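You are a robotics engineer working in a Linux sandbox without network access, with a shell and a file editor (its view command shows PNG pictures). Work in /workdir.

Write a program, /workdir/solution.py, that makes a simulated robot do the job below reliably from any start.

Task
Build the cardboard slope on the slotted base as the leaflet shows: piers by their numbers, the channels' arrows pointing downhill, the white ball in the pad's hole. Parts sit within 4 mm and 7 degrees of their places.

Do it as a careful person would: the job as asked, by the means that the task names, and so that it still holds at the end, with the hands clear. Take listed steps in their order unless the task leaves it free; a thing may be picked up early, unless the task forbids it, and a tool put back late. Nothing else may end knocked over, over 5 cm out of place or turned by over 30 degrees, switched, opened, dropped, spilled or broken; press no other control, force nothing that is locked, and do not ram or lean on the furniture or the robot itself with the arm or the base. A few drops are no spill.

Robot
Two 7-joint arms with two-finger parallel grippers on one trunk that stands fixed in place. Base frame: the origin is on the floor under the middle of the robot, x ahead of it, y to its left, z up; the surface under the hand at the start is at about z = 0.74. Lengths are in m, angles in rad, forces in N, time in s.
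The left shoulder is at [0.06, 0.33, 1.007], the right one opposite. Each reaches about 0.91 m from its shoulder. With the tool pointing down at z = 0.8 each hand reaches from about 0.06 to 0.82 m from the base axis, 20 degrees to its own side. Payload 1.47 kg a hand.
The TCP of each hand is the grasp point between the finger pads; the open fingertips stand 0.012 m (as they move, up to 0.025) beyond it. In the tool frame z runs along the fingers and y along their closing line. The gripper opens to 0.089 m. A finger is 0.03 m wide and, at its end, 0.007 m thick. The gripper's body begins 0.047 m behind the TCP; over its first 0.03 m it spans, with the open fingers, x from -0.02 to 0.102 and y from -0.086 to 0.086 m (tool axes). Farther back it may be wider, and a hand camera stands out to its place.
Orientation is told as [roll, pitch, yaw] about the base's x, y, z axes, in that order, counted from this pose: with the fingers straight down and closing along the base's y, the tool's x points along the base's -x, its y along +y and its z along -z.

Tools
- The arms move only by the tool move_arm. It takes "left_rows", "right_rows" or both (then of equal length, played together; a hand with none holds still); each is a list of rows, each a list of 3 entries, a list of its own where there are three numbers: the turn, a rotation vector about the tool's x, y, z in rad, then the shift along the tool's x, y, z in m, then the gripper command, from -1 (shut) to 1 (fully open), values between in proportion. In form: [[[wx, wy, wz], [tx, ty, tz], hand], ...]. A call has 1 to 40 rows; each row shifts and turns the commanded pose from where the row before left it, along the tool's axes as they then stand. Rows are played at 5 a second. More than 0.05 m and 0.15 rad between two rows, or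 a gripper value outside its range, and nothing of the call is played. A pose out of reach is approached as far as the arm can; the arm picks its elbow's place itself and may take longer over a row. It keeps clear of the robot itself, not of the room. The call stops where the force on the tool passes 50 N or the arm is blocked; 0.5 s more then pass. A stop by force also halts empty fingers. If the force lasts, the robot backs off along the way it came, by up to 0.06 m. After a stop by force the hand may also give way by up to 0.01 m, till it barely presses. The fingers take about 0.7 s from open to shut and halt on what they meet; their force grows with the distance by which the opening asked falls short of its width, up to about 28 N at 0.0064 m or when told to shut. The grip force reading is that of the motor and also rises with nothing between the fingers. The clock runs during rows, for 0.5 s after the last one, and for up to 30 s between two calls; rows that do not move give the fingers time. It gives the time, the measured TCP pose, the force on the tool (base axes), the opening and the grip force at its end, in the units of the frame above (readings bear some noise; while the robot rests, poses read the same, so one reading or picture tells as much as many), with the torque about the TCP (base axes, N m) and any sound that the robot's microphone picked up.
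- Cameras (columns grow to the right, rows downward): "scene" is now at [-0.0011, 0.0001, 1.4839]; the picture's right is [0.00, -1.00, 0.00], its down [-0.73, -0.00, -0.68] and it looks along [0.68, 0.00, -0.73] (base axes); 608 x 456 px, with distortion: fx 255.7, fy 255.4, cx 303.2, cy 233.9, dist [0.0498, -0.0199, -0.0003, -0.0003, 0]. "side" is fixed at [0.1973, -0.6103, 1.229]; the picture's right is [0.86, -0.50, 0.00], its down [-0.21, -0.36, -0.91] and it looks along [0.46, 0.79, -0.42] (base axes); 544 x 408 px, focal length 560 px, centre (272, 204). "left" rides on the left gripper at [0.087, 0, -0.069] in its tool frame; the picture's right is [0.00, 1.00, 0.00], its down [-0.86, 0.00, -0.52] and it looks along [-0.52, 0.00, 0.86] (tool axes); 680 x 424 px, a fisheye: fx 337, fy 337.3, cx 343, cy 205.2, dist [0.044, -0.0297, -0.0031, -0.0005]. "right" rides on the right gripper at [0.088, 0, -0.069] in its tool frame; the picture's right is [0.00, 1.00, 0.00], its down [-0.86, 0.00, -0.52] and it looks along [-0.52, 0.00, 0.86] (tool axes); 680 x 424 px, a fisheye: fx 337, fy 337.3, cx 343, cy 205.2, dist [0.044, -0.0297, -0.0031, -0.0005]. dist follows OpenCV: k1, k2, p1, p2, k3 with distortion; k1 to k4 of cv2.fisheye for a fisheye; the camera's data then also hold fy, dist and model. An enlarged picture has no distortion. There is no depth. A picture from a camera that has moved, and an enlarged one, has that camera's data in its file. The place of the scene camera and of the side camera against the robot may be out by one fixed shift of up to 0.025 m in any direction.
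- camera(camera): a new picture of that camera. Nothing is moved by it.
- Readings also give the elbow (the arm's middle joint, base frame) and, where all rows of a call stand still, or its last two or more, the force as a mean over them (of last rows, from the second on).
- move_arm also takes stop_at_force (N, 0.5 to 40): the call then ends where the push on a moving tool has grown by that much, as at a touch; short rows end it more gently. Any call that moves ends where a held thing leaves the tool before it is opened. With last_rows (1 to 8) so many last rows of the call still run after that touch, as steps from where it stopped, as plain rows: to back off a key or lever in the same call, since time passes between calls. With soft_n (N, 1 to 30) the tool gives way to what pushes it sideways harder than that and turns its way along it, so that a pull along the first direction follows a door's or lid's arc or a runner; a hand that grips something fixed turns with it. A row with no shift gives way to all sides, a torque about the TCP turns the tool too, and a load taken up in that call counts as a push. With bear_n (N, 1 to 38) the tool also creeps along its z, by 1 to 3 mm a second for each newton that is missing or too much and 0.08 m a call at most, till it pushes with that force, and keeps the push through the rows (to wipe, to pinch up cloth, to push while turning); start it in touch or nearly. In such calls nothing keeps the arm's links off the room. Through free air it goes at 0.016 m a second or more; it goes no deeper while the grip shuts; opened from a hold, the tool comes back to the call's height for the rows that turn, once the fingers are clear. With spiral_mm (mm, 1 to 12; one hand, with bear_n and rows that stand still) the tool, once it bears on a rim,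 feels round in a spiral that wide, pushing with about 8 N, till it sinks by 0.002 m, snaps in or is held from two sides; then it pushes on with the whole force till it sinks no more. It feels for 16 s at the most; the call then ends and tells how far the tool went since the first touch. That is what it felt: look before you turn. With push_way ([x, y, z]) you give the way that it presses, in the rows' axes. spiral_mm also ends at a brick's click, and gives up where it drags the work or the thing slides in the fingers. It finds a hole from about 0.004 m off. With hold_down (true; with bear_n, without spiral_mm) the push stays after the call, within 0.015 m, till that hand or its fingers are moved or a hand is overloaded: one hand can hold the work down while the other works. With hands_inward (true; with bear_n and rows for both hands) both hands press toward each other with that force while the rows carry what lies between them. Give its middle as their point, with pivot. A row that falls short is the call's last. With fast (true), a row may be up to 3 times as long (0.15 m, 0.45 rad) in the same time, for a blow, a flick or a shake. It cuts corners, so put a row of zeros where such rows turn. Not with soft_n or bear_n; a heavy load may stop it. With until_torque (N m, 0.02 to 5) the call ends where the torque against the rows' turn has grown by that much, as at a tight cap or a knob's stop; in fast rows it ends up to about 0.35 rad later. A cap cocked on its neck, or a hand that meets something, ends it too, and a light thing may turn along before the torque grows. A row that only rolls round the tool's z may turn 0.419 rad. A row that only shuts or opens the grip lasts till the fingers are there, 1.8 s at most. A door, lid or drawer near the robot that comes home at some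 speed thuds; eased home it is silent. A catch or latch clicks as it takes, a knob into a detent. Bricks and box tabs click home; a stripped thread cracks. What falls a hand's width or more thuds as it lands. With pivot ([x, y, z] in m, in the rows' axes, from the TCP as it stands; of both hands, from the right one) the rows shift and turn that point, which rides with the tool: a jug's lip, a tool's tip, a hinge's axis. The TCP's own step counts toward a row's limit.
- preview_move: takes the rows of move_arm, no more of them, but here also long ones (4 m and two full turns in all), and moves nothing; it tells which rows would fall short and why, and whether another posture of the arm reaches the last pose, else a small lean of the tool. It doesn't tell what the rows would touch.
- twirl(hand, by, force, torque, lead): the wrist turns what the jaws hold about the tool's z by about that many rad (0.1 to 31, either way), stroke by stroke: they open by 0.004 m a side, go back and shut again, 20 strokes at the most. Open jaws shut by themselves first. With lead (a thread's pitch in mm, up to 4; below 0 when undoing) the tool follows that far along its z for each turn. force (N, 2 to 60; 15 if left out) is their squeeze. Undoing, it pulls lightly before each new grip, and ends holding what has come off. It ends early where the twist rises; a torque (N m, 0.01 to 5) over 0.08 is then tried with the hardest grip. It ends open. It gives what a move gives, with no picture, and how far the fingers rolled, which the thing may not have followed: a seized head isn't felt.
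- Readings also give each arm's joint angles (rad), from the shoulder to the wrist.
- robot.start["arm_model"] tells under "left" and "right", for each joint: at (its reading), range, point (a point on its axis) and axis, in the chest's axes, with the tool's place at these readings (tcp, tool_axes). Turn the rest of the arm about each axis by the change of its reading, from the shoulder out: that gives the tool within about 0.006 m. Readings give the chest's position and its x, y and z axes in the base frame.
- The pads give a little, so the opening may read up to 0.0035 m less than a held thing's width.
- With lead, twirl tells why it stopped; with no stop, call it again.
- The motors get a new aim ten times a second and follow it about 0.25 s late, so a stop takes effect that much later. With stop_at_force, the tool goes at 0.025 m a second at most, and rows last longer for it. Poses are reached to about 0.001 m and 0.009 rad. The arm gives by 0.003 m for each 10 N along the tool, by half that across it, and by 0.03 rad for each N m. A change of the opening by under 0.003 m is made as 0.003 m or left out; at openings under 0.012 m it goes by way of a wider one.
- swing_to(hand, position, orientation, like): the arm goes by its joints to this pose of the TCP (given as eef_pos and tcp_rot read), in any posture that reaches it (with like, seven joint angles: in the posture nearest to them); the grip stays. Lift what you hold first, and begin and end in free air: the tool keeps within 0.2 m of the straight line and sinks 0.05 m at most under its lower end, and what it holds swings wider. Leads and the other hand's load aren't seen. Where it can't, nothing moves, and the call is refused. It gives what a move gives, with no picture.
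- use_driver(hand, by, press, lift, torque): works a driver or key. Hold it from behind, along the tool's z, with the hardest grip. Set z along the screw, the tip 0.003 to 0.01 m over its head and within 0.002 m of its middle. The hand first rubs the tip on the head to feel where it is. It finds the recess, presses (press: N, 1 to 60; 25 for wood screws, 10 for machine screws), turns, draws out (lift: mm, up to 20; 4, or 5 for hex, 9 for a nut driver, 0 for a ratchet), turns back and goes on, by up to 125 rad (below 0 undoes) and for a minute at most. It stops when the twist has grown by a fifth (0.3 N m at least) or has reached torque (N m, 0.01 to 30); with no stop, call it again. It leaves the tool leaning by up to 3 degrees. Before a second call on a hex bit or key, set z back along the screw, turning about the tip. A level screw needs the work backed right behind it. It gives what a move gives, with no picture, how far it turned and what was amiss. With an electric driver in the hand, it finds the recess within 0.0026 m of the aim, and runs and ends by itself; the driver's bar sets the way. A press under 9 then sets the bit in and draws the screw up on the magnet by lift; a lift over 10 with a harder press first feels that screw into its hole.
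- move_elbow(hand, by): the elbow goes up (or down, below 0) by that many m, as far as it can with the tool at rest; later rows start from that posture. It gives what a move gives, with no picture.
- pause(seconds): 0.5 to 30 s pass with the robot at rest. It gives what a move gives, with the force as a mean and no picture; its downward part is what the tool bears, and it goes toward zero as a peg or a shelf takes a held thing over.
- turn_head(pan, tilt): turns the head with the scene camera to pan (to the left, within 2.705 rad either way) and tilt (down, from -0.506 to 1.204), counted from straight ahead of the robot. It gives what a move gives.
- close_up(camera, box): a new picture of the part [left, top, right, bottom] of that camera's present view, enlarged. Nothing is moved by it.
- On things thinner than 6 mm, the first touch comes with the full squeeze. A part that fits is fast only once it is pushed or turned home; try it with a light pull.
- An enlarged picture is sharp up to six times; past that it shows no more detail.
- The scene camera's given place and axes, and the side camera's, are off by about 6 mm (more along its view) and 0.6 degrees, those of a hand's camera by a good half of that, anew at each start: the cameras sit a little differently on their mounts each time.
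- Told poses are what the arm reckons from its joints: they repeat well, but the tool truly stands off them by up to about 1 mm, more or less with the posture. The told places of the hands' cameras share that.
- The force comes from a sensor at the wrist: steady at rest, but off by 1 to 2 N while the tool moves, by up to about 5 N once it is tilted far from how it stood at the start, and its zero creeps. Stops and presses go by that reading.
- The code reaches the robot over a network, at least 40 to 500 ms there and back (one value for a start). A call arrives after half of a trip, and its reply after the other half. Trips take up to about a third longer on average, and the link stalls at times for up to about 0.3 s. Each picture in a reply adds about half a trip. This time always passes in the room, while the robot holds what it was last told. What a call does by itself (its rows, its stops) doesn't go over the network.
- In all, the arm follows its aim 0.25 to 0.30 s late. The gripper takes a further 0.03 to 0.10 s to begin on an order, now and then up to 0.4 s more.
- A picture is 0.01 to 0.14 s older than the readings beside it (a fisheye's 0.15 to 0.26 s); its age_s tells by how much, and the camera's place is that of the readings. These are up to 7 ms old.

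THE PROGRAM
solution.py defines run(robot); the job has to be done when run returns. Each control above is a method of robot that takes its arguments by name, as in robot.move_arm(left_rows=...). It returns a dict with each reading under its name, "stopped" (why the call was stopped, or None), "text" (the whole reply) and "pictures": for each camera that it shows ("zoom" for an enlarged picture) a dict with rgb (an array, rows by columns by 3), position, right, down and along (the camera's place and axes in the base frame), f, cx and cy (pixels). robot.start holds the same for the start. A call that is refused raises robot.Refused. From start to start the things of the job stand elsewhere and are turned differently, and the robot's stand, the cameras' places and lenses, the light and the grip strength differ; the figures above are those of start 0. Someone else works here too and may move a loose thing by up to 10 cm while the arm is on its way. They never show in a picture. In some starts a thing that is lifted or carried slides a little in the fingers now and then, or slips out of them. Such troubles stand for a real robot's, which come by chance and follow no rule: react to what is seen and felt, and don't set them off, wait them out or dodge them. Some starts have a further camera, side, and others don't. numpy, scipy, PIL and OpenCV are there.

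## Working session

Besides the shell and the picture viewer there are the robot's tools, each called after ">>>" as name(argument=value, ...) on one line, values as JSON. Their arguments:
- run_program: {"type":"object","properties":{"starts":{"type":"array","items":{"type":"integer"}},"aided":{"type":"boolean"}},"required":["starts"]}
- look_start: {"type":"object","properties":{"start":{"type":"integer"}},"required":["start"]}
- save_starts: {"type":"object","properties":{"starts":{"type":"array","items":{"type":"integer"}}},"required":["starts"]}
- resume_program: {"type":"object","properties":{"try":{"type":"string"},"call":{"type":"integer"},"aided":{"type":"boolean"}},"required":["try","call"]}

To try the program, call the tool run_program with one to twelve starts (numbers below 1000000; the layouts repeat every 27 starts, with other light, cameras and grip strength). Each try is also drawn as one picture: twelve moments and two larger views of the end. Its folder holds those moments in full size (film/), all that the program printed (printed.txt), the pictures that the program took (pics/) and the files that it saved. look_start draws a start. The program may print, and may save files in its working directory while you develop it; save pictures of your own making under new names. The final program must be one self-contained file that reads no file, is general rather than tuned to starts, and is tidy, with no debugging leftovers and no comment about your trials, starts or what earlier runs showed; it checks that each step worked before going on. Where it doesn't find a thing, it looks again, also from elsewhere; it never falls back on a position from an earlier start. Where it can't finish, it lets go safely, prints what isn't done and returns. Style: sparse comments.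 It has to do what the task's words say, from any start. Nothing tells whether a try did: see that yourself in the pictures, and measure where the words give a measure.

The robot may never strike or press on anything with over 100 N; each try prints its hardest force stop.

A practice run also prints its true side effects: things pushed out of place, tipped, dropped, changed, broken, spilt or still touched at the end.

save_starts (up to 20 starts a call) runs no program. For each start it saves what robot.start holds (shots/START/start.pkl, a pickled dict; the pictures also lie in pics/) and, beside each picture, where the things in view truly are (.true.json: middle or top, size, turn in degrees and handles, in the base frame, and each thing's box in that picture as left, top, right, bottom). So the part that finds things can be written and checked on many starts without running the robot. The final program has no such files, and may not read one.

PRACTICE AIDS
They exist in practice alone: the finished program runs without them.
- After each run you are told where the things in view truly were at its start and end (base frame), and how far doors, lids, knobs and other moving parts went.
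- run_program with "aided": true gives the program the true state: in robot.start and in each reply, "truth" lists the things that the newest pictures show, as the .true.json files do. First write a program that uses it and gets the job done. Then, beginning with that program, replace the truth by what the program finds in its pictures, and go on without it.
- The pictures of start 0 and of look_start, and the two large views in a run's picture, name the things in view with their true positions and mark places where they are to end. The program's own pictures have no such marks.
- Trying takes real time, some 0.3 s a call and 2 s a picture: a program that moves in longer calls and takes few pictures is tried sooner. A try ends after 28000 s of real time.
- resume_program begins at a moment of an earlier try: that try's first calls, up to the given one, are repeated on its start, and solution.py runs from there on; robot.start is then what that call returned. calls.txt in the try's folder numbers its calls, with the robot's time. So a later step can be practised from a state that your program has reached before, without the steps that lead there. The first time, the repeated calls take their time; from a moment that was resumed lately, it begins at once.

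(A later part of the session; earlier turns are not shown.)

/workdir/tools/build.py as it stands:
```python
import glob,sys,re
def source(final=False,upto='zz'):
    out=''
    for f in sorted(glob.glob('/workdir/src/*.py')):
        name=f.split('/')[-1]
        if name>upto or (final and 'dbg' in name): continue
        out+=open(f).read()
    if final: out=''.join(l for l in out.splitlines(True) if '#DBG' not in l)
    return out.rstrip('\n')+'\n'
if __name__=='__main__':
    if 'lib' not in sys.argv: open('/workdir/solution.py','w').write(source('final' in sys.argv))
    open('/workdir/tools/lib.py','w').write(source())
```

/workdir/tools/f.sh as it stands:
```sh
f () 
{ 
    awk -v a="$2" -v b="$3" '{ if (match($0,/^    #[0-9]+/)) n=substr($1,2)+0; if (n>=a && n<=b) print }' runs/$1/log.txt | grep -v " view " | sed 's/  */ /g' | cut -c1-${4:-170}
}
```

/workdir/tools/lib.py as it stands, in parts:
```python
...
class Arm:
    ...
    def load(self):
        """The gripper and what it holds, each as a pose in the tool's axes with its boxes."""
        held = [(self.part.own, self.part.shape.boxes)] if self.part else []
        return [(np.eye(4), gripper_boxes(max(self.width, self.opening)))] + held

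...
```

>>> resume_program(try="040_start59", call=171, aided=true)

```text
start 59: the program ran to its end; ended at 440 s after 67 calls; force stops 0; side effects: none; picture: runs/041_start59/film.png
truly, at the start (base frame, m): card pier middle [0.67, 0.253, 0.798], turned -99.0 degrees; card pier middle [0.689, 0.372, 0.79], turned -99.0 degrees; card pier middle [0.664, 0.214, 0.776], turned -99.0 degrees; card pier middle [0.683, 0.332, 0.769], turned -99.0 degrees; card backstop middle [0.677, 0.293, 0.776], turned -99.0 degrees; card channel middle [0.647, -0.129, 0.749], turned -108.0 degrees; card channel middle [0.724, -0.068, 0.749], turned 94.0 degrees; target pad middle [0.534, -0.26, 0.748], turned -160.0 degrees; white ball middle [0.81, -0.191, 0.749], turned -112.0 degrees; metal spacer middle [0.576, -0.348, 0.76], turned -90.0 degrees; ball rest middle [0.724, -0.215, 0.745], turned -90.0 degrees; orange ball middle [0.532, -0.372, 0.755], turned 90.0 degrees; metal spacer middle [0.624, -0.348, 0.76], turned -90.0 degrees; metal spacer middle [0.576, -0.396, 0.76], turned -90.0 degrees; metal spacer middle [0.624, -0.396, 0.76], turned -90.0 degrees; orange ball middle [0.532, -0.42, 0.755], turned 90.0 degrees
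truly, at the end (base frame, m): card pier middle [0.559, 0.25, 0.798], turned -90.0 degrees; card pier middle [0.559, 0.14, 0.79], turned -90.0 degrees; card pier middle [0.559, 0.09, 0.776], turned -90.0 degrees; card pier middle [0.559, -0.019, 0.769], turned -90.0 degrees; card backstop middle [0.559, -0.105, 0.776], turned -91.0 degrees; card channel middle [0.647, -0.129, 0.749], turned -108.0 degrees; card channel middle [0.724, -0.068, 0.749], turned 94.0 degrees; target pad middle [0.559, -0.068, 0.766], turned -179.0 degrees; white ball middle [0.81, -0.191, 0.749], turned -112.0 degrees; metal spacer middle [0.576, -0.348, 0.76], turned -90.0 degrees; metal spacer middle [0.624, -0.348, 0.76], turned -90.0 degrees; orange ball middle [0.532, -0.372, 0.755], turned 90.0 degrees; metal spacer middle [0.576, -0.396, 0.76], turned -90.0 degrees; metal spacer middle [0.624, -0.396, 0.76], turned -90.0 degrees; orange ball middle [0.532, -0.42, 0.755], turned 90.0 degrees; metal spacer middle [0.576, -0.444, 0.76], turned -90.0 degrees
Trying again: the fingers missed the backstop
The slope is built.
```

```bash
cd /workdir; python tools/build.py; source tools/f.sh; f 041_start59 0 45 190 | grep -v "^ #.* r " | head -60
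```

```text
NOTE resume 040_s59:61
FIND backstop [665. 223. 762.]
 #2 316s l [ 549.9 200.7 1080.7] y5.1 l[-0.3 -5.2] w88.9/0 F[-0.2 -0.2 -0.4] e0.32 J[-0. 0. 0.3 1.7 -0. 1.3 -2.8] 
 #4 318s l [610.5 198.4 970.3] y25.0 l[-0.2 0.1] w88.9/0 F[-0.1 -0.3 -0.6] e0.31 J[ 0. 0.3 0.3 1.6 -0.1 1.2 -2.4] 
 #6 321s l [660. 164. 970.8] y90.2 l[-0.3 0.2] w88.9/0 F[ 0. -0.6 -0.5] e0.29 J[ 0.2 0.5 0.1 1.3 -0.1 1.3 -1.3] 
 #8 327s l [659.9 284.3 970.1] y-90.0 l[-0.2 0. ] w88.9/0 F[-0.3 -0.2 -0.5] e0.28 J[ 0.4 0.5 -0.4 1.4 0.2 1.3 1.5] 
 fallen backstop 0.96 [667.4 253.7 761.6] [ 64.9 -88.3 20.2] vs truth [-0.2 -0.2 1. ] {'centre': [0.665, 0.224, 0.761], 'yaw': -68.0, 'tilt': 90, 'foot_top_z': [0.758, 0.764]}
== backstop left cost 21.2 grip [23.7 0. 64.3] [180. -50. 180.] open 62 to base [ 559.5 -106.1 746. ] [ 0. 0. 90.1]
 #11 338s l [660.2 283.5 970.2] y-90.1 l[-0.2 0. ] w88.9/0 F[-0.4 -0.3 -0.6] e0.28 J[ 0.4 0.5 -0.4 1.4 0.2 1.3 1.5] 
 #12 345s l [662.4 189.7 892. ] y84.5 l[39.1 -1.9] w61.6/0 F[-1.2 -0.4 1.5] e0.22 J[ 0.5 0.8 -0. 1.2 -0.6 1.5 -1.1] 
 confirm backstop 0.9 [-0.3 0.2 1.7] [ 0.4 -0. 0.2] vs truth [-0.4 -1.8 0.7]
 #14 350s l [662.2 187.6 799. ] y85.0 l[39.2 -2.1] w61.6/0 F[-1.1 -0.3 1.4] e0.21 J[ 0.5 0.9 -0. 1.2 -0.6 1.3 -1. ] {'stop_at_force': 6} 
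 confirm backstop 0.82 [-0.3 0.2 -0.2] [ 0.1 -0.2 0.3] vs truth [-0.5 -1.6 0.3]
 #16 351s l [662.2 188.4 797.9] y85.0 l[39.2 -2.1] w61.6/0 F[-0.9 -0.4 1.4] e0.21 J[ 0.5 0.9 -0. 1.2 -0.6 1.3 -1. ] 
 #17 353s l [662.8 186.6 781.5] y85.0 l[39.1 -2.5] w61.9/1 F[-1.3 -1.5 4.9] e0.21 J[ 0.5 1. -0. 1.2 -0.6 1.3 -0.9] {'stop_at_force': 5} 
 #18 354s l [662.3 186.5 781.4] y84.9 l[39. -2.6] w61.9/1 F[-1.3 -1.8 4.7] e0.21 J[ 0.5 1. -0. 1.2 -0.6 1.3 -0.9] 
 at grip [ 3.9 -0.2 1.8] [0.4 0.4 0.2] 
 #19 355s l [663.1 186.4 783. ] y85.3 l[38.9 -2.2] w47.2/1 F[-1. -1.7 6.1] e0.21 J[ 0.5 1. -0. 1.2 -0.6 1.3 -0.9] 
 #20 356s l [663. 186.3 782.9] y85.3 l[38.8 -2.3] w61.9/0 F[-1. -0.3 1.3] e0.21 J[ 0.5 1. -0. 1.2 -0.6 1.3 -0.9] 
 #21 358s l [662.3 188.6 815.1] y85.1 l[38.8 -1.9] w61.9/0 F[-1. -0.4 1.2] e0.21 J[ 0.5 0.9 -0. 1.2 -0.6 1.4 -1. ] 
SETBACK backstop the fingers missed the backstop
FIND backstop [664. 222. 761.]
 #22 360s l [662.2 187.7 892.4] y85.0 l[38.7 -1.9] w61.9/0 F[-0.9 -0.3 1.1] e0.22 J[ 0.5 0.8 -0. 1.2 -0.6 1.5 -1.1] 
 #24 367s l [ 550.2 198.7 1079.6] y5.0 l[ 0.4 -4.9] w88.9/0 F[ 0. -0.4 -0.1] e0.31 J[ 0.1 0. 0.2 1.7 -0. 1.3 -2.8] 
 #26 369s l [610.6 195.8 969.4] y24.8 l[ 0.2 -0.2] w88.9/0 F[-0.1 -0.4 -0.5] e0.31 J[ 0.1 0.3 0.2 1.6 -0.1 1.2 -2.4] 
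 #28 372s l [660.4 160.9 970. ] y90.0 l[ 0.3 -0.1] w88.9/0 F[-0.2 -0.2 -0.4] e0.28 J[ 0.3 0.5 0. 1.3 -0. 1.3 -1.3] 
 #30 378s l [660.2 281.2 970.2] y-90.1 l[0.2 0.2] w88.9/0 F[ 0. -0.4 -0.1] e0.27 J[ 0.5 0.5 -0.5 1.4 0.2 1.3 1.5] 
 fallen backstop 0.9 [664.1 259.7 761.5] [ -51.1 88.5 -138.7] vs truth [ 0.3 -0.3 1. ] {'centre': [0.665, 0.23, 0.761], 'yaw': 104.0, 'tilt': 90, 'foot_top_z': [0.758, 0.764]}
== backstop left cost 21.1 grip [-24. 0. 61.1] [180. -60. -0.] open 62 to base [ 559.5 -106.1 746. ] [ 0. 0. -89.9]
 #33 387s l [660.2 281.2 970.3] y-90.2 l[0.2 0.2] w88.9/0 F[-0.3 -0.3 -0.4] e0.27 J[ 0.5 0.5 -0.5 1.4 0.2 1.3 1.5] 
 #34 394s l [666.9 198.5 886.2] y91.6 l[29.2 2.1] w61.9/0 F[-1. -0.5 0.7] e0.23 J[ 0.4 0.8 -0.1 1.2 -0.4 1.4 -1.1] 
 confirm backstop 0.88 [-0. -0.6 1.2] [-0.3 0.1 0.2] vs truth [-0.1 -1.5 1. ]
 #36 398s l [666.9 198.1 799.4] y91.9 l[29.3 2.2] w61.9/0 F[-0.9 -0.4 0.8] e0.23 J[ 0.4 0.9 -0.1 1.2 -0.4 1.3 -1. ] {'stop_at_force': 6} 
 confirm backstop 0.87 [ 0.1 0. -0.2] [-0. 0.3 0.2] vs truth [-0.1 -1.3 0.8]
 #38 399s l [666.8 198.1 798.3] y92.5 l[29.3 2. ] w61.9/0 F[-0.7 -0.3 0.8] e0.23 J[ 0.4 0.9 -0.1 1.2 -0.4 1.3 -1. ] 
 #39 402s l [667.1 198. 779.1] y92.5 l[29.4 2. ] w61.9/0 F[-0.9 -0.3 0.9] e0.22 J[ 0.4 0.9 -0.1 1.2 -0.4 1.2 -1. ] {'stop_at_force': 5} 
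 #40 402s l [667.2 198. 780.5] y92.5 l[29.3 2. ] w61.9/0 F[-0.8 -0.1 0.8] e0.22 J[ 0.4 0.9 -0.1 1.2 -0.4 1.2 -1. ] 
 at grip [ 2.6 -0.6 4.9] [ 0. 0.1 -0.1] 
 #41 404s l [667.5 197.8 780.7] y92.5 l[29.3 1.9] w51.8/17 F[-0.5 -0.3 1. ] e0.22 J[ 0.4 0.9 -0.1 1.2 -0.4 1.2 -1. ] 
 #42 406s l [667.4 197.9 798.5] y92.5 l[29.3 1.9] w51.8/17 F[-0.8 -0.1 0.9] e0.23 J[ 0.4 0.9 -0.1 1.2 -0.4 1.3 -1. ] 
 #43 411s l [559.3 -87.1 833.8] y89.8 l[-59.8 0.2] w51.8/17 F[ 1.1 -0.9 -1.9] e0.31 J[-0.1 0.8 0.7 1.8 1.2 0.6 -2.2] 
 inspect backstop base 0.79 [-1.6 -1.7 -1.2] [0. 0. 0.1] part 0.91 [ 0.1 -0.9 -2.8] [-0.1 0.5 1. ] dev [ 1.2 0.3 25.2] [-0.1 0.7 0.6] vs truth [-0.6 0.3 -1. ]
```

>>> run_program(starts=[61,62,63,64,65,66,67,68,69,70,72,73], aided=true)

```text
start 61: the program ran to its end; ended at 517 s after 256 calls; force stops 0; side effects: none; picture: runs/042_start61/film.png
truly, at the start (base frame, m): card pier middle [0.696, 0.078, 0.798], turned -77.0 degrees; card pier middle [0.669, 0.195, 0.79], turned -77.0 degrees; card pier middle [0.705, 0.039, 0.776], turned -77.0 degrees; card pier middle [0.678, 0.156, 0.769], turned -77.0 degrees; card backstop middle [0.687, 0.117, 0.776], turned -77.0 degrees; card channel middle [0.658, -0.122, 0.749], turned -95.0 degrees; card channel middle [0.719, -0.14, 0.749], turned -85.0 degrees; target pad middle [0.567, -0.233, 0.748], turned -158.0 degrees; white ball middle [0.644, -0.287, 0.749], turned -15.0 degrees; orange ball middle [0.532, -0.422, 0.755], turned 90.0 degrees; metal spacer middle [0.576, -0.398, 0.76], turned -90.0 degrees; metal spacer middle [0.576, -0.446, 0.76], turned -90.0 degrees; orange ball middle [0.532, -0.47, 0.755], turned 90.0 degrees; metal spacer middle [0.624, -0.398,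 0.76], turned -90.0 degrees; pier holder middle [0.687, 0.117, 0.749], turned -77.0 degrees; metal spacer middle [0.624, -0.446, 0.76], turned -90.0 degrees
truly, at the end (base frame, m): card pier middle [0.559, 0.2, 0.798], turned -90.0 degrees; card pier middle [0.559, 0.09, 0.79], turned -90.0 degrees; card pier middle [0.559, 0.04, 0.776], turned -90.0 degrees; card pier middle [0.559, -0.07, 0.769], turned -90.0 degrees; card backstop middle [0.559, -0.155, 0.776], turned -90.0 degrees; card channel middle [0.559, 0.144, 0.836], turned -90.0 degrees; card channel middle [0.56, -0.017, 0.793], turned -90.0 degrees; target pad middle [0.559, -0.118, 0.766], turned -180.0 degrees; white ball middle [0.559, -0.118, 0.781], turned -4.0 degrees; metal spacer middle [0.576, -0.398, 0.76], turned -90.0 degrees; metal spacer middle [0.624, -0.398, 0.76], turned -90.0 degrees; orange ball middle [0.532, -0.422, 0.755], turned 90.0 degrees; metal spacer middle [0.576, -0.446, 0.76], turned -90.0 degrees; metal spacer middle [0.624, -0.446, 0.76], turned -90.0 degrees; orange ball middle [0.532, -0.47, 0.755], turned 90.0 degrees; metal spacer middle [0.576, -0.494, 0.76], turned -90.0 degrees
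Trying again: the pier 3 slipped from the fingers
The slope is built.

start 62: the program ran to its end; ended at 425 s after 234 calls; force stops 0; side effects: none; picture: runs/042_start62/film.png
truly, at the start (base frame, m): card pier middle [0.723, 0.274, 0.798], turned -73.0 degrees; card pier middle [0.687, 0.389, 0.79], turned -73.0 degrees; card pier middle [0.735, 0.236, 0.776], turned -73.0 degrees; card pier middle [0.699, 0.35, 0.769], turned -73.0 degrees; card backstop middle [0.711, 0.312, 0.776], turned -73.0 degrees; card channel middle [0.67, -0.129, 0.749], turned -91.0 degrees; card channel middle [0.743, -0.04, 0.749], turned -104.0 degrees; target pad middle [0.571, -0.231, 0.748], turned 155.0 degrees; white ball middle [0.716, -0.285, 0.749], turned -173.0 degrees; orange ball middle [0.582, -0.372, 0.755], turned 90.0 degrees; metal spacer middle [0.626, -0.348, 0.76], turned -90.0 degrees; orange ball middle [0.582, -0.42, 0.755], turned 90.0 degrees; metal spacer middle [0.626, -0.396, 0.76], turned -90.0 degrees; metal spacer middle [0.674, -0.348, 0.76], turned -90.0 degrees; metal spacer middle [0.674, -0.396, 0.76], turned -90.0 degrees; peg board middle [0.629, -0.42, 0.749], turned -90.0 degrees
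truly, at the end (base frame, m): card pier middle [0.609, 0.25, 0.798], turned -90.0 degrees; card pier middle [0.609, 0.14, 0.79], turned -90.0 degrees; card pier middle [0.609, 0.089, 0.776], turned -90.0 degrees; card pier middle [0.61, -0.021, 0.769], turned -90.0 degrees; card backstop middle [0.609, -0.105, 0.776], turned -89.0 degrees; card channel middle [0.61, 0.033, 0.793], turned -90.0 degrees; card channel middle [0.609, 0.195, 0.836], turned -90.0 degrees; target pad middle [0.609, -0.067, 0.766], turned -180.0 degrees; white ball middle [0.609, -0.067, 0.781], turned -174.0 degrees; metal spacer middle [0.626, -0.348, 0.76], turned -90.0 degrees; orange ball middle [0.582, -0.372, 0.755], turned 90.0 degrees; metal spacer middle [0.626, -0.396, 0.76], turned -90.0 degrees; metal spacer middle [0.674, -0.348, 0.76], turned -90.0 degrees; orange ball middle [0.582, -0.42, 0.755], turned 90.0 degrees; metal spacer middle [0.674, -0.396, 0.76], turned -90.0 degrees; metal spacer middle [0.626, -0.444, 0.76], turned -90.0 degrees
The slope is built.

start 63: the program ran to its end; ended at 527 s after 275 calls; force stops 0; side effects: none; picture: runs/042_start63/film.png
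truly, at the start (base frame, m): card pier middle [0.675, 0.196, 0.798], turned -110.0 degrees; card pier middle [0.716, 0.309, 0.79], turned -110.0 degrees; card pier middle [0.662, 0.159, 0.776], turned -110.0 degrees; card pier middle [0.703, 0.272, 0.769], turned -110.0 degrees; card backstop middle [0.689, 0.234, 0.776], turned -110.0 degrees; card channel middle [0.646, -0.029, 0.749], turned -93.0 degrees; card channel middle [0.721, -0.019, 0.749], turned -83.0 degrees; target pad middle [0.601, -0.172, 0.748], turned 135.0 degrees; white ball middle [0.763, -0.226, 0.749], turned -73.0 degrees; metal spacer middle [0.576, -0.298, 0.76], turned -90.0 degrees; orange ball middle [0.532, -0.322, 0.755], turned 90.0 degrees; metal spacer middle [0.624, -0.298, 0.76], turned -90.0 degrees; metal spacer middle [0.576, -0.346, 0.76], turned -90.0 degrees; orange ball middle [0.532, -0.37, 0.755], turned 90.0 degrees; ball rest middle [0.724, -0.165, 0.745], turned -90.0 degrees; metal spacer middle [0.624, -0.346, 0.76], turned -90.0 degrees
truly, at the end (base frame, m): card pier middle [0.559, 0.3, 0.798], turned -90.0 degrees; card pier middle [0.559, 0.19, 0.79], turned -90.0 degrees; card pier middle [0.559, 0.14, 0.776], turned -90.0 degrees; card pier middle [0.559, 0.03, 0.769], turned -90.0 degrees; card backstop middle [0.559, -0.055, 0.776], turned -90.0 degrees; card channel middle [0.559, 0.085, 0.793], turned -90.0 degrees; card channel middle [0.559, 0.244, 0.836], turned -90.0 degrees; target pad middle [0.559, -0.017, 0.766], turned 180.0 degrees; white ball middle [0.559, -0.017, 0.781], turned -115.0 degrees; metal spacer middle [0.576, -0.298, 0.76], turned -90.0 degrees; metal spacer middle [0.624, -0.298, 0.76], turned -90.0 degrees; orange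 ball middle [0.532, -0.322, 0.755], turned 90.0 degrees; metal spacer middle [0.576, -0.346, 0.76], turned -90.0 degrees; metal spacer middle [0.624, -0.346, 0.76], turned -90.0 degrees; orange ball middle [0.532, -0.37, 0.755], turned 90.0 degrees; metal spacer middle [0.576, -0.394, 0.76], turned -90.0 degrees
Trying again: the lower channel isn't where it was
The slope is built.

start 64: the program ran to its end; ended at 453 s after 248 calls; force stops 0; side effects: none; picture: runs/042_start64/film.png
truly, at the start (base frame, m): card pier middle [0.693, 0.177, 0.798], turned -92.0 degrees; card pier middle [0.697, 0.297, 0.79], turned -92.0 degrees; card pier middle [0.692, 0.137, 0.776], turned -92.0 degrees; card pier middle [0.696, 0.257, 0.769], turned -92.0 degrees; card backstop middle [0.695, 0.217, 0.776], turned -92.0 degrees; card channel middle [0.637, -0.108, 0.749], turned -112.0 degrees; card channel middle [0.722, -0.132, 0.749], turned -91.0 degrees; target pad middle [0.538, -0.295, 0.748], turned -7.0 degrees; white ball middle [0.772, -0.207, 0.749], turned 25.0 degrees; metal spacer middle [0.576, -0.398, 0.76], turned -90.0 degrees; pier holder middle [0.695, 0.217, 0.749], turned -92.0 degrees; orange ball middle [0.532, -0.422, 0.755], turned 90.0 degrees; metal spacer middle [0.624, -0.398, 0.76], turned -90.0 degrees; ball rest middle [0.724, -0.265, 0.745], turned -90.0 degrees; metal spacer middle [0.576, -0.446, 0.76], turned -90.0 degrees; orange ball middle [0.532, -0.47, 0.755], turned 90.0 degrees
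truly, at the end (base frame, m): card pier middle [0.559, 0.2, 0.798], turned -90.0 degrees; card pier middle [0.559, 0.09, 0.79], turned -90.0 degrees; card pier middle [0.559, 0.04, 0.776], turned -90.0 degrees; card pier middle [0.559, -0.07, 0.769], turned -90.0 degrees; card backstop middle [0.559, -0.155, 0.776], turned -90.0 degrees; card channel middle [0.559, 0.144, 0.836], turned -90.0 degrees; card channel middle [0.559, -0.016, 0.793], turned -90.0 degrees; target pad middle [0.56, -0.117, 0.766], turned 0.0 degrees; white ball middle [0.56, -0.117, 0.781], turned -23.0 degrees; metal spacer middle [0.576, -0.398, 0.76], turned -90.0 degrees; metal spacer middle [0.624, -0.398, 0.76], turned -90.0 degrees; orange ball middle [0.532, -0.422, 0.755], turned 90.0 degrees; metal spacer middle [0.576, -0.446, 0.76], turned -90.0 degrees; metal spacer middle [0.624, -0.446, 0.76], turned -90.0 degrees; orange ball middle [0.532, -0.47, 0.755], turned 90.0 degrees; metal spacer middle [0.576, -0.494, 0.76], turned -90.0 degrees
The slope is built.

start 65: the program ran to its end; ended at 414 s after 237 calls; force stops 0; side effects: none; picture: runs/042_start65/film.png
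truly, at the start (base frame, m): card pier middle [0.652, 0.165, 0.798], turned -104.0 degrees; card pier middle [0.681, 0.282, 0.79], turned -104.0 degrees; card pier middle [0.642, 0.126, 0.776], turned -104.0 degrees; card pier middle [0.671, 0.243, 0.769], turned -104.0 degrees; card backstop middle [0.661, 0.204, 0.776], turned -104.0 degrees; card channel middle [0.656, -0.015, 0.749], turned 70.0 degrees; card channel middle [0.729, -0.12, 0.749], turned -91.0 degrees; target pad middle [0.563, -0.287, 0.748], turned 50.0 degrees; white ball middle [0.812, -0.187, 0.749], turned 146.0 degrees; pier holder middle [0.661, 0.204, 0.749], turned -104.0 degrees
truly, at the end (base frame, m): card pier middle [0.559, 0.2, 0.798], turned -90.0 degrees; card pier middle [0.559, 0.09, 0.79], turned -90.0 degrees; card pier middle [0.559, 0.04, 0.776], turned -90.0 degrees; card pier middle [0.559, -0.07, 0.769], turned -90.0 degrees; card backstop middle [0.559, -0.155, 0.776], turned -90.0 degrees; card channel middle [0.56, 0.143, 0.836], turned -90.0 degrees; card channel middle [0.559, -0.017, 0.793], turned -90.0 degrees; target pad middle [0.559, -0.118, 0.766], turned 90.0 degrees; white ball middle [0.559, -0.118, 0.781], turned 33.0 degrees; metal spacer middle [0.576, -0.398, 0.76], turned -90.0 degrees; metal spacer middle [0.624, -0.398, 0.76], turned -90.0 degrees; orange ball middle [0.532, -0.422, 0.755], turned 90.0 degrees; metal spacer middle [0.576, -0.446, 0.76], turned -90.0 degrees; metal spacer middle [0.624, -0.446, 0.76], turned -90.0 degrees; orange ball middle [0.532, -0.47, 0.755], turned 90.0 degrees; metal spacer middle [0.576, -0.494, 0.76], turned -90.0 degrees
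The slope is built.

start 66: the program ran to its end; ended at 490 s after 256 calls; force stops 0; side effects: none; picture: runs/042_start66/film.png
truly, at the start (base frame, m): card pier middle [0.654, 0.136, 0.798], turned -108.0 degrees; card pier middle [0.691, 0.25, 0.79], turned -108.0 degrees; card pier middle [0.641, 0.098, 0.776], turned -108.0 degrees; card pier middle [0.679, 0.212, 0.769], turned -108.0 degrees; card backstop middle [0.666, 0.174, 0.776], turned -108.0 degrees; card channel middle [0.674, -0.073, 0.749], turned 92.0 degrees; card channel middle [0.729, -0.12, 0.749], turned -91.0 degrees; target pad middle [0.626, -0.307, 0.748], turned 4.0 degrees; white ball middle [0.831, -0.296, 0.749], turned 63.0 degrees; pier holder middle [0.666, 0.174, 0.749], turned -108.0 degrees; cardboard slope leaflet middle [0.87, 0.058, 0.873], turned -93.0 degrees; metal spacer middle [0.576, -0.398, 0.76], turned -90.0 degrees; orange ball middle [0.532, -0.422, 0.755], turned 90.0 degrees; metal spacer middle [0.624, -0.398, 0.76], turned -90.0 degrees; metal spacer middle [0.576, -0.446, 0.76], turned -90.0 degrees; orange ball middle [0.532, -0.47, 0.755], turned 90.0 degrees
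truly, at the end (base frame, m): card pier middle [0.559, 0.2, 0.798], turned -90.0 degrees; card pier middle [0.559, 0.09, 0.79], turned -90.0 degrees; card pier middle [0.559, 0.04, 0.776], turned -90.0 degrees; card pier middle [0.559, -0.07, 0.769], turned -90.0 degrees; card backstop middle [0.559, -0.155, 0.776], turned -90.0 degrees; card channel middle [0.559, -0.016, 0.793], turned -90.0 degrees; card channel middle [0.559, 0.144, 0.836], turned -90.0 degrees; target pad middle [0.558, -0.118, 0.766], turned 90.0 degrees; white ball middle [0.558, -0.118, 0.781], turned -13.0 degrees; metal spacer middle [0.576, -0.398, 0.76], turned -90.0 degrees; metal spacer middle [0.624, -0.398, 0.76], turned -90.0 degrees; orange ball middle [0.532, -0.422, 0.755], turned 90.0 degrees; metal spacer middle [0.576, -0.446, 0.76], turned -90.0 degrees; metal spacer middle [0.624, -0.446, 0.76], turned -90.0 degrees; orange ball middle [0.532, -0.47, 0.755], turned 90.0 degrees; metal spacer middle [0.576, -0.494, 0.76], turned -90.0 degrees
Trying again: the pad isn't where it was
The slope is built.

start 67: the program ran to its end; ended at 405 s after 249 calls; force stops 0; side effects: none; picture: runs/042_start67/film.png
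truly, at the start (base frame, m): card pier middle [0.654, 0.211, 0.798], turned -81.0 degrees; card pier middle [0.636, 0.33, 0.79], turned -81.0 degrees; card pier middle [0.66, 0.172, 0.776], turned -81.0 degrees; card pier middle [0.642, 0.29, 0.769], turned -81.0 degrees; card backstop middle [0.648, 0.251, 0.776], turned -81.0 degrees; card channel middle [0.641, -0.085, 0.749], turned -105.0 degrees; card channel middle [0.726, -0.114, 0.749], turned -95.0 degrees; target pad middle [0.567, -0.282, 0.748], turned 74.0 degrees; white ball middle [0.664, -0.295, 0.749], turned -18.0 degrees; pier holder middle [0.648, 0.251, 0.749], turned -81.0 degrees; metal spacer middle [0.576, -0.398, 0.76], turned -90.0 degrees; orange ball middle [0.532, -0.422, 0.755], turned 90.0 degrees; metal spacer middle [0.624, -0.398, 0.76], turned -90.0 degrees; metal spacer middle [0.576, -0.446, 0.76], turned -90.0 degrees; orange ball middle [0.532, -0.47, 0.755], turned 90.0 degrees; ball rest middle [0.724, -0.265, 0.745], turned -90.0 degrees
truly, at the end (base frame, m): card pier middle [0.558, 0.2, 0.798], turned -90.0 degrees; card pier middle [0.559, 0.09, 0.79], turned -90.0 degrees; card pier middle [0.559, 0.04, 0.776], turned -90.0 degrees; card pier middle [0.559, -0.07, 0.769], turned -90.0 degrees; card backstop middle [0.559, -0.155, 0.776], turned -90.0 degrees; card channel middle [0.559, 0.144, 0.836], turned -90.0 degrees; card channel middle [0.559, -0.016, 0.793], turned -90.0 degrees; target pad middle [0.559, -0.117, 0.766], turned 90.0 degrees; white ball middle [0.559, -0.117, 0.781], turned 11.0 degrees; metal spacer middle [0.576, -0.398, 0.76], turned -90.0 degrees; metal spacer middle [0.624, -0.398, 0.76], turned -90.0 degrees; orange ball middle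 [0.532, -0.422, 0.755], turned 90.0 degrees; metal spacer middle [0.576, -0.446, 0.76], turned -90.0 degrees; metal spacer middle [0.624, -0.446, 0.76], turned -90.0 degrees; orange ball middle [0.532, -0.47, 0.755], turned 90.0 degrees; metal spacer middle [0.576, -0.494, 0.76], turned -90.0 degrees
The slope is built.

start 68: the program ran to its end; ended at 525 s after 265 calls; force stops 0; side effects: none; picture: runs/042_start68/film.png
truly, at the start (base frame, m): card pier middle [0.655, 0.157, 0.798], turned -86.0 degrees; card pier middle [0.647, 0.277, 0.79], turned -86.0 degrees; card pier middle [0.658, 0.118, 0.776], turned -86.0 degrees; card pier middle [0.65, 0.237, 0.769], turned -86.0 degrees; card backstop middle [0.653, 0.197, 0.776], turned -86.0 degrees; card channel middle [0.653, -0.085, 0.749], turned 113.0 degrees; card channel middle [0.751, -0.157, 0.749], turned -92.0 degrees; target pad middle [0.492, -0.192, 0.748], turned -13.0 degrees; white ball middle [0.654, -0.349, 0.749], turned -35.0 degrees; pier holder middle [0.653, 0.197, 0.749], turned -86.0 degrees; metal spacer middle [0.576, -0.448, 0.76], turned -90.0 degrees; orange ball middle [0.532, -0.472, 0.755], turned 90.0 degrees; metal spacer middle [0.624, -0.448, 0.76], turned -90.0 degrees
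truly, at the end (base frame, m): card pier middle [0.559, 0.149, 0.798], turned -90.0 degrees; card pier middle [0.559, 0.039, 0.79], turned -90.0 degrees; card pier middle [0.559, -0.01, 0.776], turned -90.0 degrees; card pier middle [0.559, -0.121, 0.769], turned -90.0 degrees; card backstop middle [0.559, -0.205, 0.776], turned -89.0 degrees; card channel middle [0.558, 0.091, 0.836], turned -90.0 degrees; card channel middle [0.559, -0.067, 0.793], turned -91.0 degrees; target pad middle [0.559, -0.167, 0.766], turned -90.0 degrees; white ball middle [0.559, -0.167, 0.781], turned -23.0 degrees; metal spacer middle [0.576, -0.448, 0.76], turned -90.0 degrees; metal spacer middle [0.624, -0.448, 0.76], turned -90.0 degrees; orange ball middle [0.532, -0.472, 0.755], turned 90.0 degrees; metal spacer middle [0.576, -0.496, 0.76], turned -90.0 degrees; metal spacer middle [0.624, -0.496, 0.76], turned -90.0 degrees; orange ball middle [0.532, -0.52, 0.755], turned 90.0 degrees; metal spacer middle [0.576, -0.544, 0.76], turned -90.0 degrees
Trying again: the pier 4 slipped from the fingers
The slope is built.

start 69: the program ran to its end; ended at 408 s after 241 calls; force stops 0; side effects: none; picture: runs/042_start69/film.png
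truly, at the start (base frame, m): card pier middle [0.668, 0.265, 0.798], turned -76.0 degrees; card pier middle [0.638, 0.382, 0.79], turned -76.0 degrees; card pier middle [0.678, 0.227, 0.776], turned -76.0 degrees; card pier middle [0.648, 0.343, 0.769], turned -76.0 degrees; card backstop middle [0.658, 0.304, 0.776], turned -76.0 degrees; card channel middle [0.625, -0.12, 0.749], turned -116.0 degrees; card channel middle [0.726, -0.045, 0.749], turned -77.0 degrees; target pad middle [0.507, -0.166, 0.748], turned -63.0 degrees; white ball middle [0.801, -0.202, 0.749], turned -117.0 degrees; metal spacer middle [0.576, -0.348, 0.76], turned -90.0 degrees; orange ball middle [0.532, -0.372, 0.755], turned 90.0 degrees; metal spacer middle [0.624, -0.348, 0.76], turned -90.0 degrees; metal spacer middle [0.576, -0.396, 0.76], turned -90.0 degrees; orange ball middle [0.532, -0.42, 0.755], turned 90.0 degrees; metal spacer middle [0.624, -0.396, 0.76], turned -90.0 degrees; ball rest middle [0.724, -0.215, 0.745], turned -90.0 degrees
truly, at the end (base frame, m): card pier middle [0.559, 0.25, 0.798], turned -90.0 degrees; card pier middle [0.559, 0.14, 0.79], turned -90.0 degrees; card pier middle [0.559, 0.09, 0.776], turned -90.0 degrees; card pier middle [0.559, -0.02, 0.769], turned -90.0 degrees; card backstop middle [0.559, -0.105, 0.776], turned -90.0 degrees; card channel middle [0.559, 0.034, 0.793], turned -90.0 degrees; card channel middle [0.559, 0.193, 0.836], turned -90.0 degrees; target pad middle [0.559, -0.067, 0.766], turned 0.0 degrees; white ball middle [0.559, -0.067, 0.781], turned 164.0 degrees; metal spacer middle [0.576, -0.348, 0.76], turned -90.0 degrees; metal spacer middle [0.624, -0.348, 0.76], turned -90.0 degrees; orange ball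 middle [0.532, -0.372, 0.755], turned 90.0 degrees; metal spacer middle [0.576, -0.396, 0.76], turned -90.0 degrees; metal spacer middle [0.624, -0.396, 0.76], turned -90.0 degrees; orange ball middle [0.532, -0.42, 0.755], turned 90.0 degrees; metal spacer middle [0.576, -0.444, 0.76], turned -90.0 degrees
The slope is built.

start 70: the program ran to its end; ended at 452 s after 248 calls; force stops 0; side effects: none; picture: runs/042_start70/film.png
truly, at the start (base frame, m): card pier middle [0.652, 0.235, 0.798], turned -71.0 degrees; card pier middle [0.613, 0.348, 0.79], turned -71.0 degrees; card pier middle [0.665, 0.197, 0.776], turned -71.0 degrees; card pier middle [0.626, 0.31, 0.769], turned -71.0 degrees; card backstop middle [0.639, 0.273, 0.776], turned -71.0 degrees; card channel middle [0.658, -0.07, 0.749], turned -87.0 degrees; card channel middle [0.729, -0.092, 0.749], turned -89.0 degrees; target pad middle [0.513, -0.247, 0.748], turned 170.0 degrees; white ball middle [0.802, -0.24, 0.749], turned -48.0 degrees; pier holder middle [0.639, 0.273, 0.749], turned -71.0 degrees; metal spacer middle [0.576, -0.398, 0.76], turned -90.0 degrees; orange ball middle [0.532, -0.422, 0.755], turned 90.0 degrees; ball rest middle [0.724, -0.265, 0.745], turned -90.0 degrees; metal spacer middle [0.624, -0.398, 0.76], turned -90.0 degrees
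truly, at the end (base frame, m): card pier middle [0.559, 0.2, 0.798], turned -90.0 degrees; card pier middle [0.559, 0.09, 0.79], turned -90.0 degrees; card pier middle [0.559, 0.04, 0.776], turned -90.0 degrees; card pier middle [0.559, -0.07, 0.769], turned -90.0 degrees; card backstop middle [0.559, -0.155, 0.776], turned -90.0 degrees; card channel middle [0.559, 0.143, 0.836], turned -90.0 degrees; card channel middle [0.559, -0.016, 0.793], turned -90.0 degrees; target pad middle [0.559, -0.117, 0.766], turned -180.0 degrees; white ball middle [0.559, -0.117, 0.781], turned -150.0 degrees; metal spacer middle [0.576, -0.398, 0.76], turned -90.0 degrees; metal spacer middle [0.624, -0.398, 0.76], turned -90.0 degrees; orange ball middle [0.532, -0.422, 0.755], turned 90.0 degrees; metal spacer middle [0.576, -0.446, 0.76], turned -90.0 degrees; metal spacer middle [0.624, -0.446, 0.76], turned -90.0 degrees; orange ball middle [0.532, -0.47, 0.755], turned 90.0 degrees; metal spacer middle [0.576, -0.494, 0.76], turned -90.0 degrees
The slope is built.

start 72: the program ran to its end; ended at 456 s after 255 calls; force stops 0; side effects: none; picture: runs/042_start72/film.png
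truly, at the start (base frame, m): card pier middle [0.675, 0.15, 0.798], turned -94.0 degrees; card pier middle [0.683, 0.27, 0.79], turned -94.0 degrees; card pier middle [0.672, 0.11, 0.776], turned -94.0 degrees; card pier middle [0.68, 0.23, 0.769], turned -94.0 degrees; card backstop middle [0.678, 0.19, 0.776], turned -94.0 degrees; card channel middle [0.655, -0.044, 0.749], turned -88.0 degrees; card channel middle [0.718, -0.071, 0.749], turned -87.0 degrees; target pad middle [0.578, -0.189, 0.748], turned -103.0 degrees; white ball middle [0.847, -0.16, 0.749], turned -52.0 degrees; orange ball middle [0.532, -0.372, 0.755], turned 90.0 degrees; metal spacer middle [0.576, -0.348, 0.76], turned -90.0 degrees; metal spacer middle [0.624, -0.348, 0.76], turned -90.0 degrees; metal spacer middle [0.576, -0.396, 0.76], turned -90.0 degrees; orange ball middle [0.532, -0.42, 0.755], turned 90.0 degrees; metal spacer middle [0.624, -0.396, 0.76], turned -90.0 degrees; peg board middle [0.579, -0.42, 0.749], turned -90.0 degrees
truly, at the end (base frame, m): card pier middle [0.559, 0.25, 0.798], turned -90.0 degrees; card pier middle [0.559, 0.14, 0.79], turned -90.0 degrees; card pier middle [0.559, 0.09, 0.776], turned -90.0 degrees; card pier middle [0.559, -0.02, 0.769], turned -90.0 degrees; card backstop middle [0.559, -0.105, 0.776], turned -90.0 degrees; card channel middle [0.558, 0.033, 0.793], turned -90.0 degrees; card channel middle [0.56, 0.194, 0.836], turned -90.0 degrees; target pad middle [0.559, -0.068, 0.766], turned -91.0 degrees; white ball middle [0.559, -0.068, 0.781], turned -175.0 degrees; metal spacer middle [0.576, -0.348, 0.76], turned -90.0 degrees; metal spacer middle [0.624, -0.348, 0.76], turned -90.0 degrees; orange ball middle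 [0.532, -0.372, 0.755], turned 90.0 degrees; metal spacer middle [0.576, -0.396, 0.76], turned -90.0 degrees; metal spacer middle [0.624, -0.396, 0.76], turned -90.0 degrees; orange ball middle [0.532, -0.42, 0.755], turned 90.0 degrees; metal spacer middle [0.576, -0.444, 0.76], turned -90.0 degrees
Trying again: the upper channel isn't where it was
The slope is built.

start 73: the program ran to its end; ended at 497 s after 296 calls; force stops 0; side effects: none; picture: runs/042_start73/film.png
truly, at the start (base frame, m): card pier middle [0.682, 0.162, 0.798], turned -95.0 degrees; card pier middle [0.692, 0.282, 0.79], turned -95.0 degrees; card pier middle [0.679, 0.122, 0.776], turned -95.0 degrees; card pier middle [0.689, 0.242, 0.769], turned -95.0 degrees; card backstop middle [0.686, 0.202, 0.776], turned -95.0 degrees; card channel middle [0.616, -0.043, 0.749], turned 82.0 degrees; card channel middle [0.7, -0.024, 0.749], turned -98.0 degrees; target pad middle [0.481, -0.212, 0.748], turned -25.0 degrees; white ball middle [0.806, -0.104, 0.749], turned -100.0 degrees; metal spacer middle [0.576, -0.298, 0.76], turned -90.0 degrees; orange ball middle [0.532, -0.322, 0.755], turned 90.0 degrees; metal spacer middle [0.624, -0.298, 0.76], turned -90.0 degrees; metal spacer middle [0.576, -0.346, 0.76], turned -90.0 degrees; orange ball middle [0.532, -0.37, 0.755], turned 90.0 degrees; metal spacer middle [0.624, -0.346, 0.76], turned -90.0 degrees; peg board middle [0.579, -0.37, 0.749], turned -90.0 degrees
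truly, at the end (base frame, m): card pier middle [0.559, 0.3, 0.798], turned -90.0 degrees; card pier middle [0.559, 0.19, 0.79], turned -90.0 degrees; card pier middle [0.559, 0.138, 0.776], turned -90.0 degrees; card pier middle [0.559, 0.029, 0.769], turned -90.0 degrees; card backstop middle [0.559, -0.055, 0.776], turned -90.0 degrees; card channel middle [0.56, 0.245, 0.836], turned -90.0 degrees; card channel middle [0.56, 0.083, 0.793], turned -90.0 degrees; target pad middle [0.56, -0.017, 0.766], turned 0.0 degrees; white ball middle [0.56, -0.017, 0.781], turned 171.0 degrees; metal spacer middle [0.576, -0.298, 0.76], turned -90.0 degrees; metal spacer middle [0.624, -0.298, 0.76], turned -90.0 degrees; orange ball middle [0.532, -0.322, 0.755], turned 90.0 degrees; metal spacer middle [0.576, -0.346, 0.76], turned -90.0 degrees; metal spacer middle [0.624, -0.346, 0.76], turned -90.0 degrees; orange ball middle [0.532, -0.37, 0.755], turned 90.0 degrees; metal spacer middle [0.576, -0.394, 0.76], turned -90.0 degrees
Trying again: the lower channel didn't stay in its place
The slope is built.
```

```bash
cd /workdir; python tools/brief.py 042 | sed 's/\[#[0-9]* NOTE tilt[^]]*\]//g; s/  */ /g' | cut -c1-700; grep "review" runs/042_start68/log.txt | tail -9; ls start0/pics; ls shots | head -3; ls shots/0 shots/0/pics 2>/dev/null | head -30
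```

```text
042_start61: P1:L P2:L P3:L [#83 slip] {f035 0.92 e2 t0 z776} P3:L P4:L pad:R~ B:L lo:R up:R ball:R #252 515s
042_start62: P1:L P2:L~ P3:L P4:L pad:R B:L lo:R up:R ball:R #230 424s
042_start63: P1:L P2:L P3:L~ P4:L pad:R~ B:L~~ lo:R [#193 gone] lo:R up:L ball:R #271 526s
042_start64: P1:L~ P2:L P3:L P4:L ~ pad:R~ B:L~ [#168 poor backstop 0.68] lo:R up:R ball:R #244 451s
042_start65: P1:L P2:L P3:L~ P4:L pad:R B:L lo:R up:R ball:R #233 413s
042_start66: P1:L~ P2:L~ P3:L P4:L pad:R [#131 gone] pad:R~ B:L~ [#180 poor backstop 0.63] lo:R up:R ball:R #252 488s
042_start67: P1:L~ P2:L P3:L~ P4:L~ [#122 poor pier 4 0.68] pad:R~ [#148 poor pad 0.23] B:L lo:R up:R ball:R #245 404s
042_start68: P1:L P2:L P3:L P4:L [#111 slip] {f043 0.94 e0 t0 z769} P4:L pad:R~ B:L~ lo:R~ up:R ball:R #261 524s
042_start69: P1:L~ P2:L~ P3:L~ P4:L pad:L B:L lo:R up:L ball:R #237 407s
042_start70: P1:L P2:L P3:L~ [#101 poor pier 3 0.7] P4:L pad:R~ B:L~ lo:R up:R ball:R [#235 poor ball 0.65] #244 451s
042_start72: P1:L P2:L P3:L~ P4:L pad:R~ B:L lo:R up:R [#197 gone] up:L ball:R [#240 poor ball 0.65] [#242 poor ball 0.52] #251 455s
042_start73: P1:L P2:L~ P3:L P4:L pad:R B:L~ [#166 poor backstop 0.66] lo:R~ [#203 didn't stay in its place] {f076 0.87 e1 t8 z792} lo:R up:L31 ball:R #292 497s
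  review pad 0.96 [ 0.2 -0.   0. ] [ 0.4 -0.2 -0.1] top 0.2 vs truth [ 0.4 -1.6 -0.5]
  review lower channel 0.99 [1.5 0.4 0.3] [ 0.9 -0.2 -1.1] top 1.5 vs truth [ 0.2 -1.1 -0.5]
  review upper channel 0.97 [ 2.3 -0.3  0.8] [ 0.1 -0.1  0.1] top 2.5 vs truth [-0.  -0.  -0.1]
  review ball 0.99 [0.2 0.1 0.3] [ 0.  0. -0.] top 0.4 vs truth [ 0.5 -1.4 -0.2]
  review pier 1 0.96 [ 0.6 -0.2  0.2] [-0.1 -0.  -0.4] top 0.6 vs truth [-0.8 -0.6 -0.2]
  review pier 2 0.98 [ 0.2 -0.   0.6] [-0.   0.1 -0.2] top 0.6 vs truth [-0.1 -0.9  0.1]
  review pier 3 0.93 [-0.2  0.  -0.3] [-0.2  2.4 -0.1] top 1.2 vs truth [ 0.1 -0.2 -0.2]
  review pier 4 0.94 [ 1.2  0.1 -0. ] [0.  1.1 0.1] top 1.6 vs truth [-0.3 -1.2 -1. ]
  review backstop 0.96 [ 0.5  0.4 -0.1] [-0.3 -0.5  0.2] top 0.6 vs truth [ 0.7 -1.3 -0.5]
000_left.json
000_left.png
000_right.json
000_right.png
000_scene.json
000_scene.png
000_side.json
000_side.png
0
1
10
shots/0:
pics
start.pkl

shots/0/pics:
000_left.json
000_left.png
000_left.true.json
000_right.json
000_right.png
000_right.true.json
000_scene.json
000_scene.png
000_scene.true.json
000_side.json
000_side.png
000_side.true.json
```

```bash
cd /workdir; python -c "
import json
d=json.load(open('shots/0/pics/000_scene.true.json'))
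for t in (d if isinstance(d,list) else d.get('things',d)): print(str(t)[:330])
" | head -40
```

```text
{'name': 'card pier', 'centre': [0.638, 0.217, 0.798], 'size': [0.006, 0.052, 0.104], 'yaw': -92.0, 'tilt': 0, 'foot_top_z': [0.746, 0.85], 'box': [240, 214, 249, 243]}
{'name': 'card pier', 'centre': [0.643, 0.337, 0.79], 'size': [0.006, 0.052, 0.088], 'yaw': -92.0, 'tilt': 0, 'foot_top_z': [0.746, 0.834], 'box': [209, 227, 218, 241]}
{'name': 'card pier', 'centre': [0.637, 0.177, 0.776], 'size': [0.006, 0.052, 0.061], 'yaw': -92.0, 'tilt': 0, 'foot_top_z': [0.746, 0.807], 'box': [254, 223, 260, 243]}
{'name': 'card pier', 'centre': [0.641, 0.297, 0.769], 'size': [0.006, 0.052, 0.045], 'yaw': -92.0, 'tilt': 0, 'foot_top_z': [0.746, 0.791], 'box': [221, 226, 229, 242]}
{'name': 'card backstop', 'centre': [0.64, 0.257, 0.776], 'size': [0.006, 0.052, 0.06], 'yaw': -92.0, 'tilt': 0, 'foot_top_z': [0.746, 0.806], 'box': [231, 223, 238, 242]}
{'name': 'card channel', 'centre': [0.66, -0.055, 0.749], 'size': [0.17, 0.03, 0.019], 'yaw': -97.0, 'tilt': 0, 'foot_top_z': [0.74, 0.759], 'box': [297, 229, 342, 241]}
{'name': 'card channel', 'centre': [0.736, 0.015, 0.749], 'size': [0.17, 0.03, 0.019], 'yaw': -92.0, 'tilt': 0, 'foot_top_z': [0.74, 0.759], 'box': [279, 217, 322, 225]}
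{'name': 'target pad', 'centre': [0.654, -0.199, 0.748], 'size': [0.05, 0.05, 0.016], 'yaw': 31.0, 'tilt': 0, 'foot_top_z': [0.74, 0.756], 'box': [347, 230, 366, 245]}
{'name': 'white ball', 'centre': [0.773, -0.197, 0.749], 'size': [0.019, 0.019, 0.019], 'yaw': -22.0, 'tilt': 0, 'foot_top_z': [0.74, 0.759]}
{'name': 'pier holder', 'centre': [0.64, 0.257, 0.749], 'size': [0.2, 0.072, 0.018], 'yaw': -92.0, 'tilt': 0, 'foot_top_z': [0.74, 0.758], 'box': [207, 229, 265, 246]}
{'name': 'orange ball', 'centre': [0.532, -0.322, 0.755], 'size': [0.019, 0.019, 0.019], 'yaw': 90.0, 'tilt': 0, 'foot_top_z': [0.745, 0.764], 'box': [394, 259, 400, 265]}
{'name': 'metal spacer', 'centre': [0.576, -0.298, 0.76], 'size': [0.018, 0.018, 0.024], 'yaw': -90.0, 'tilt': 0, 'foot_top_z': [0.748, 0.772], 'box': [384, 248, 391, 255]}
```

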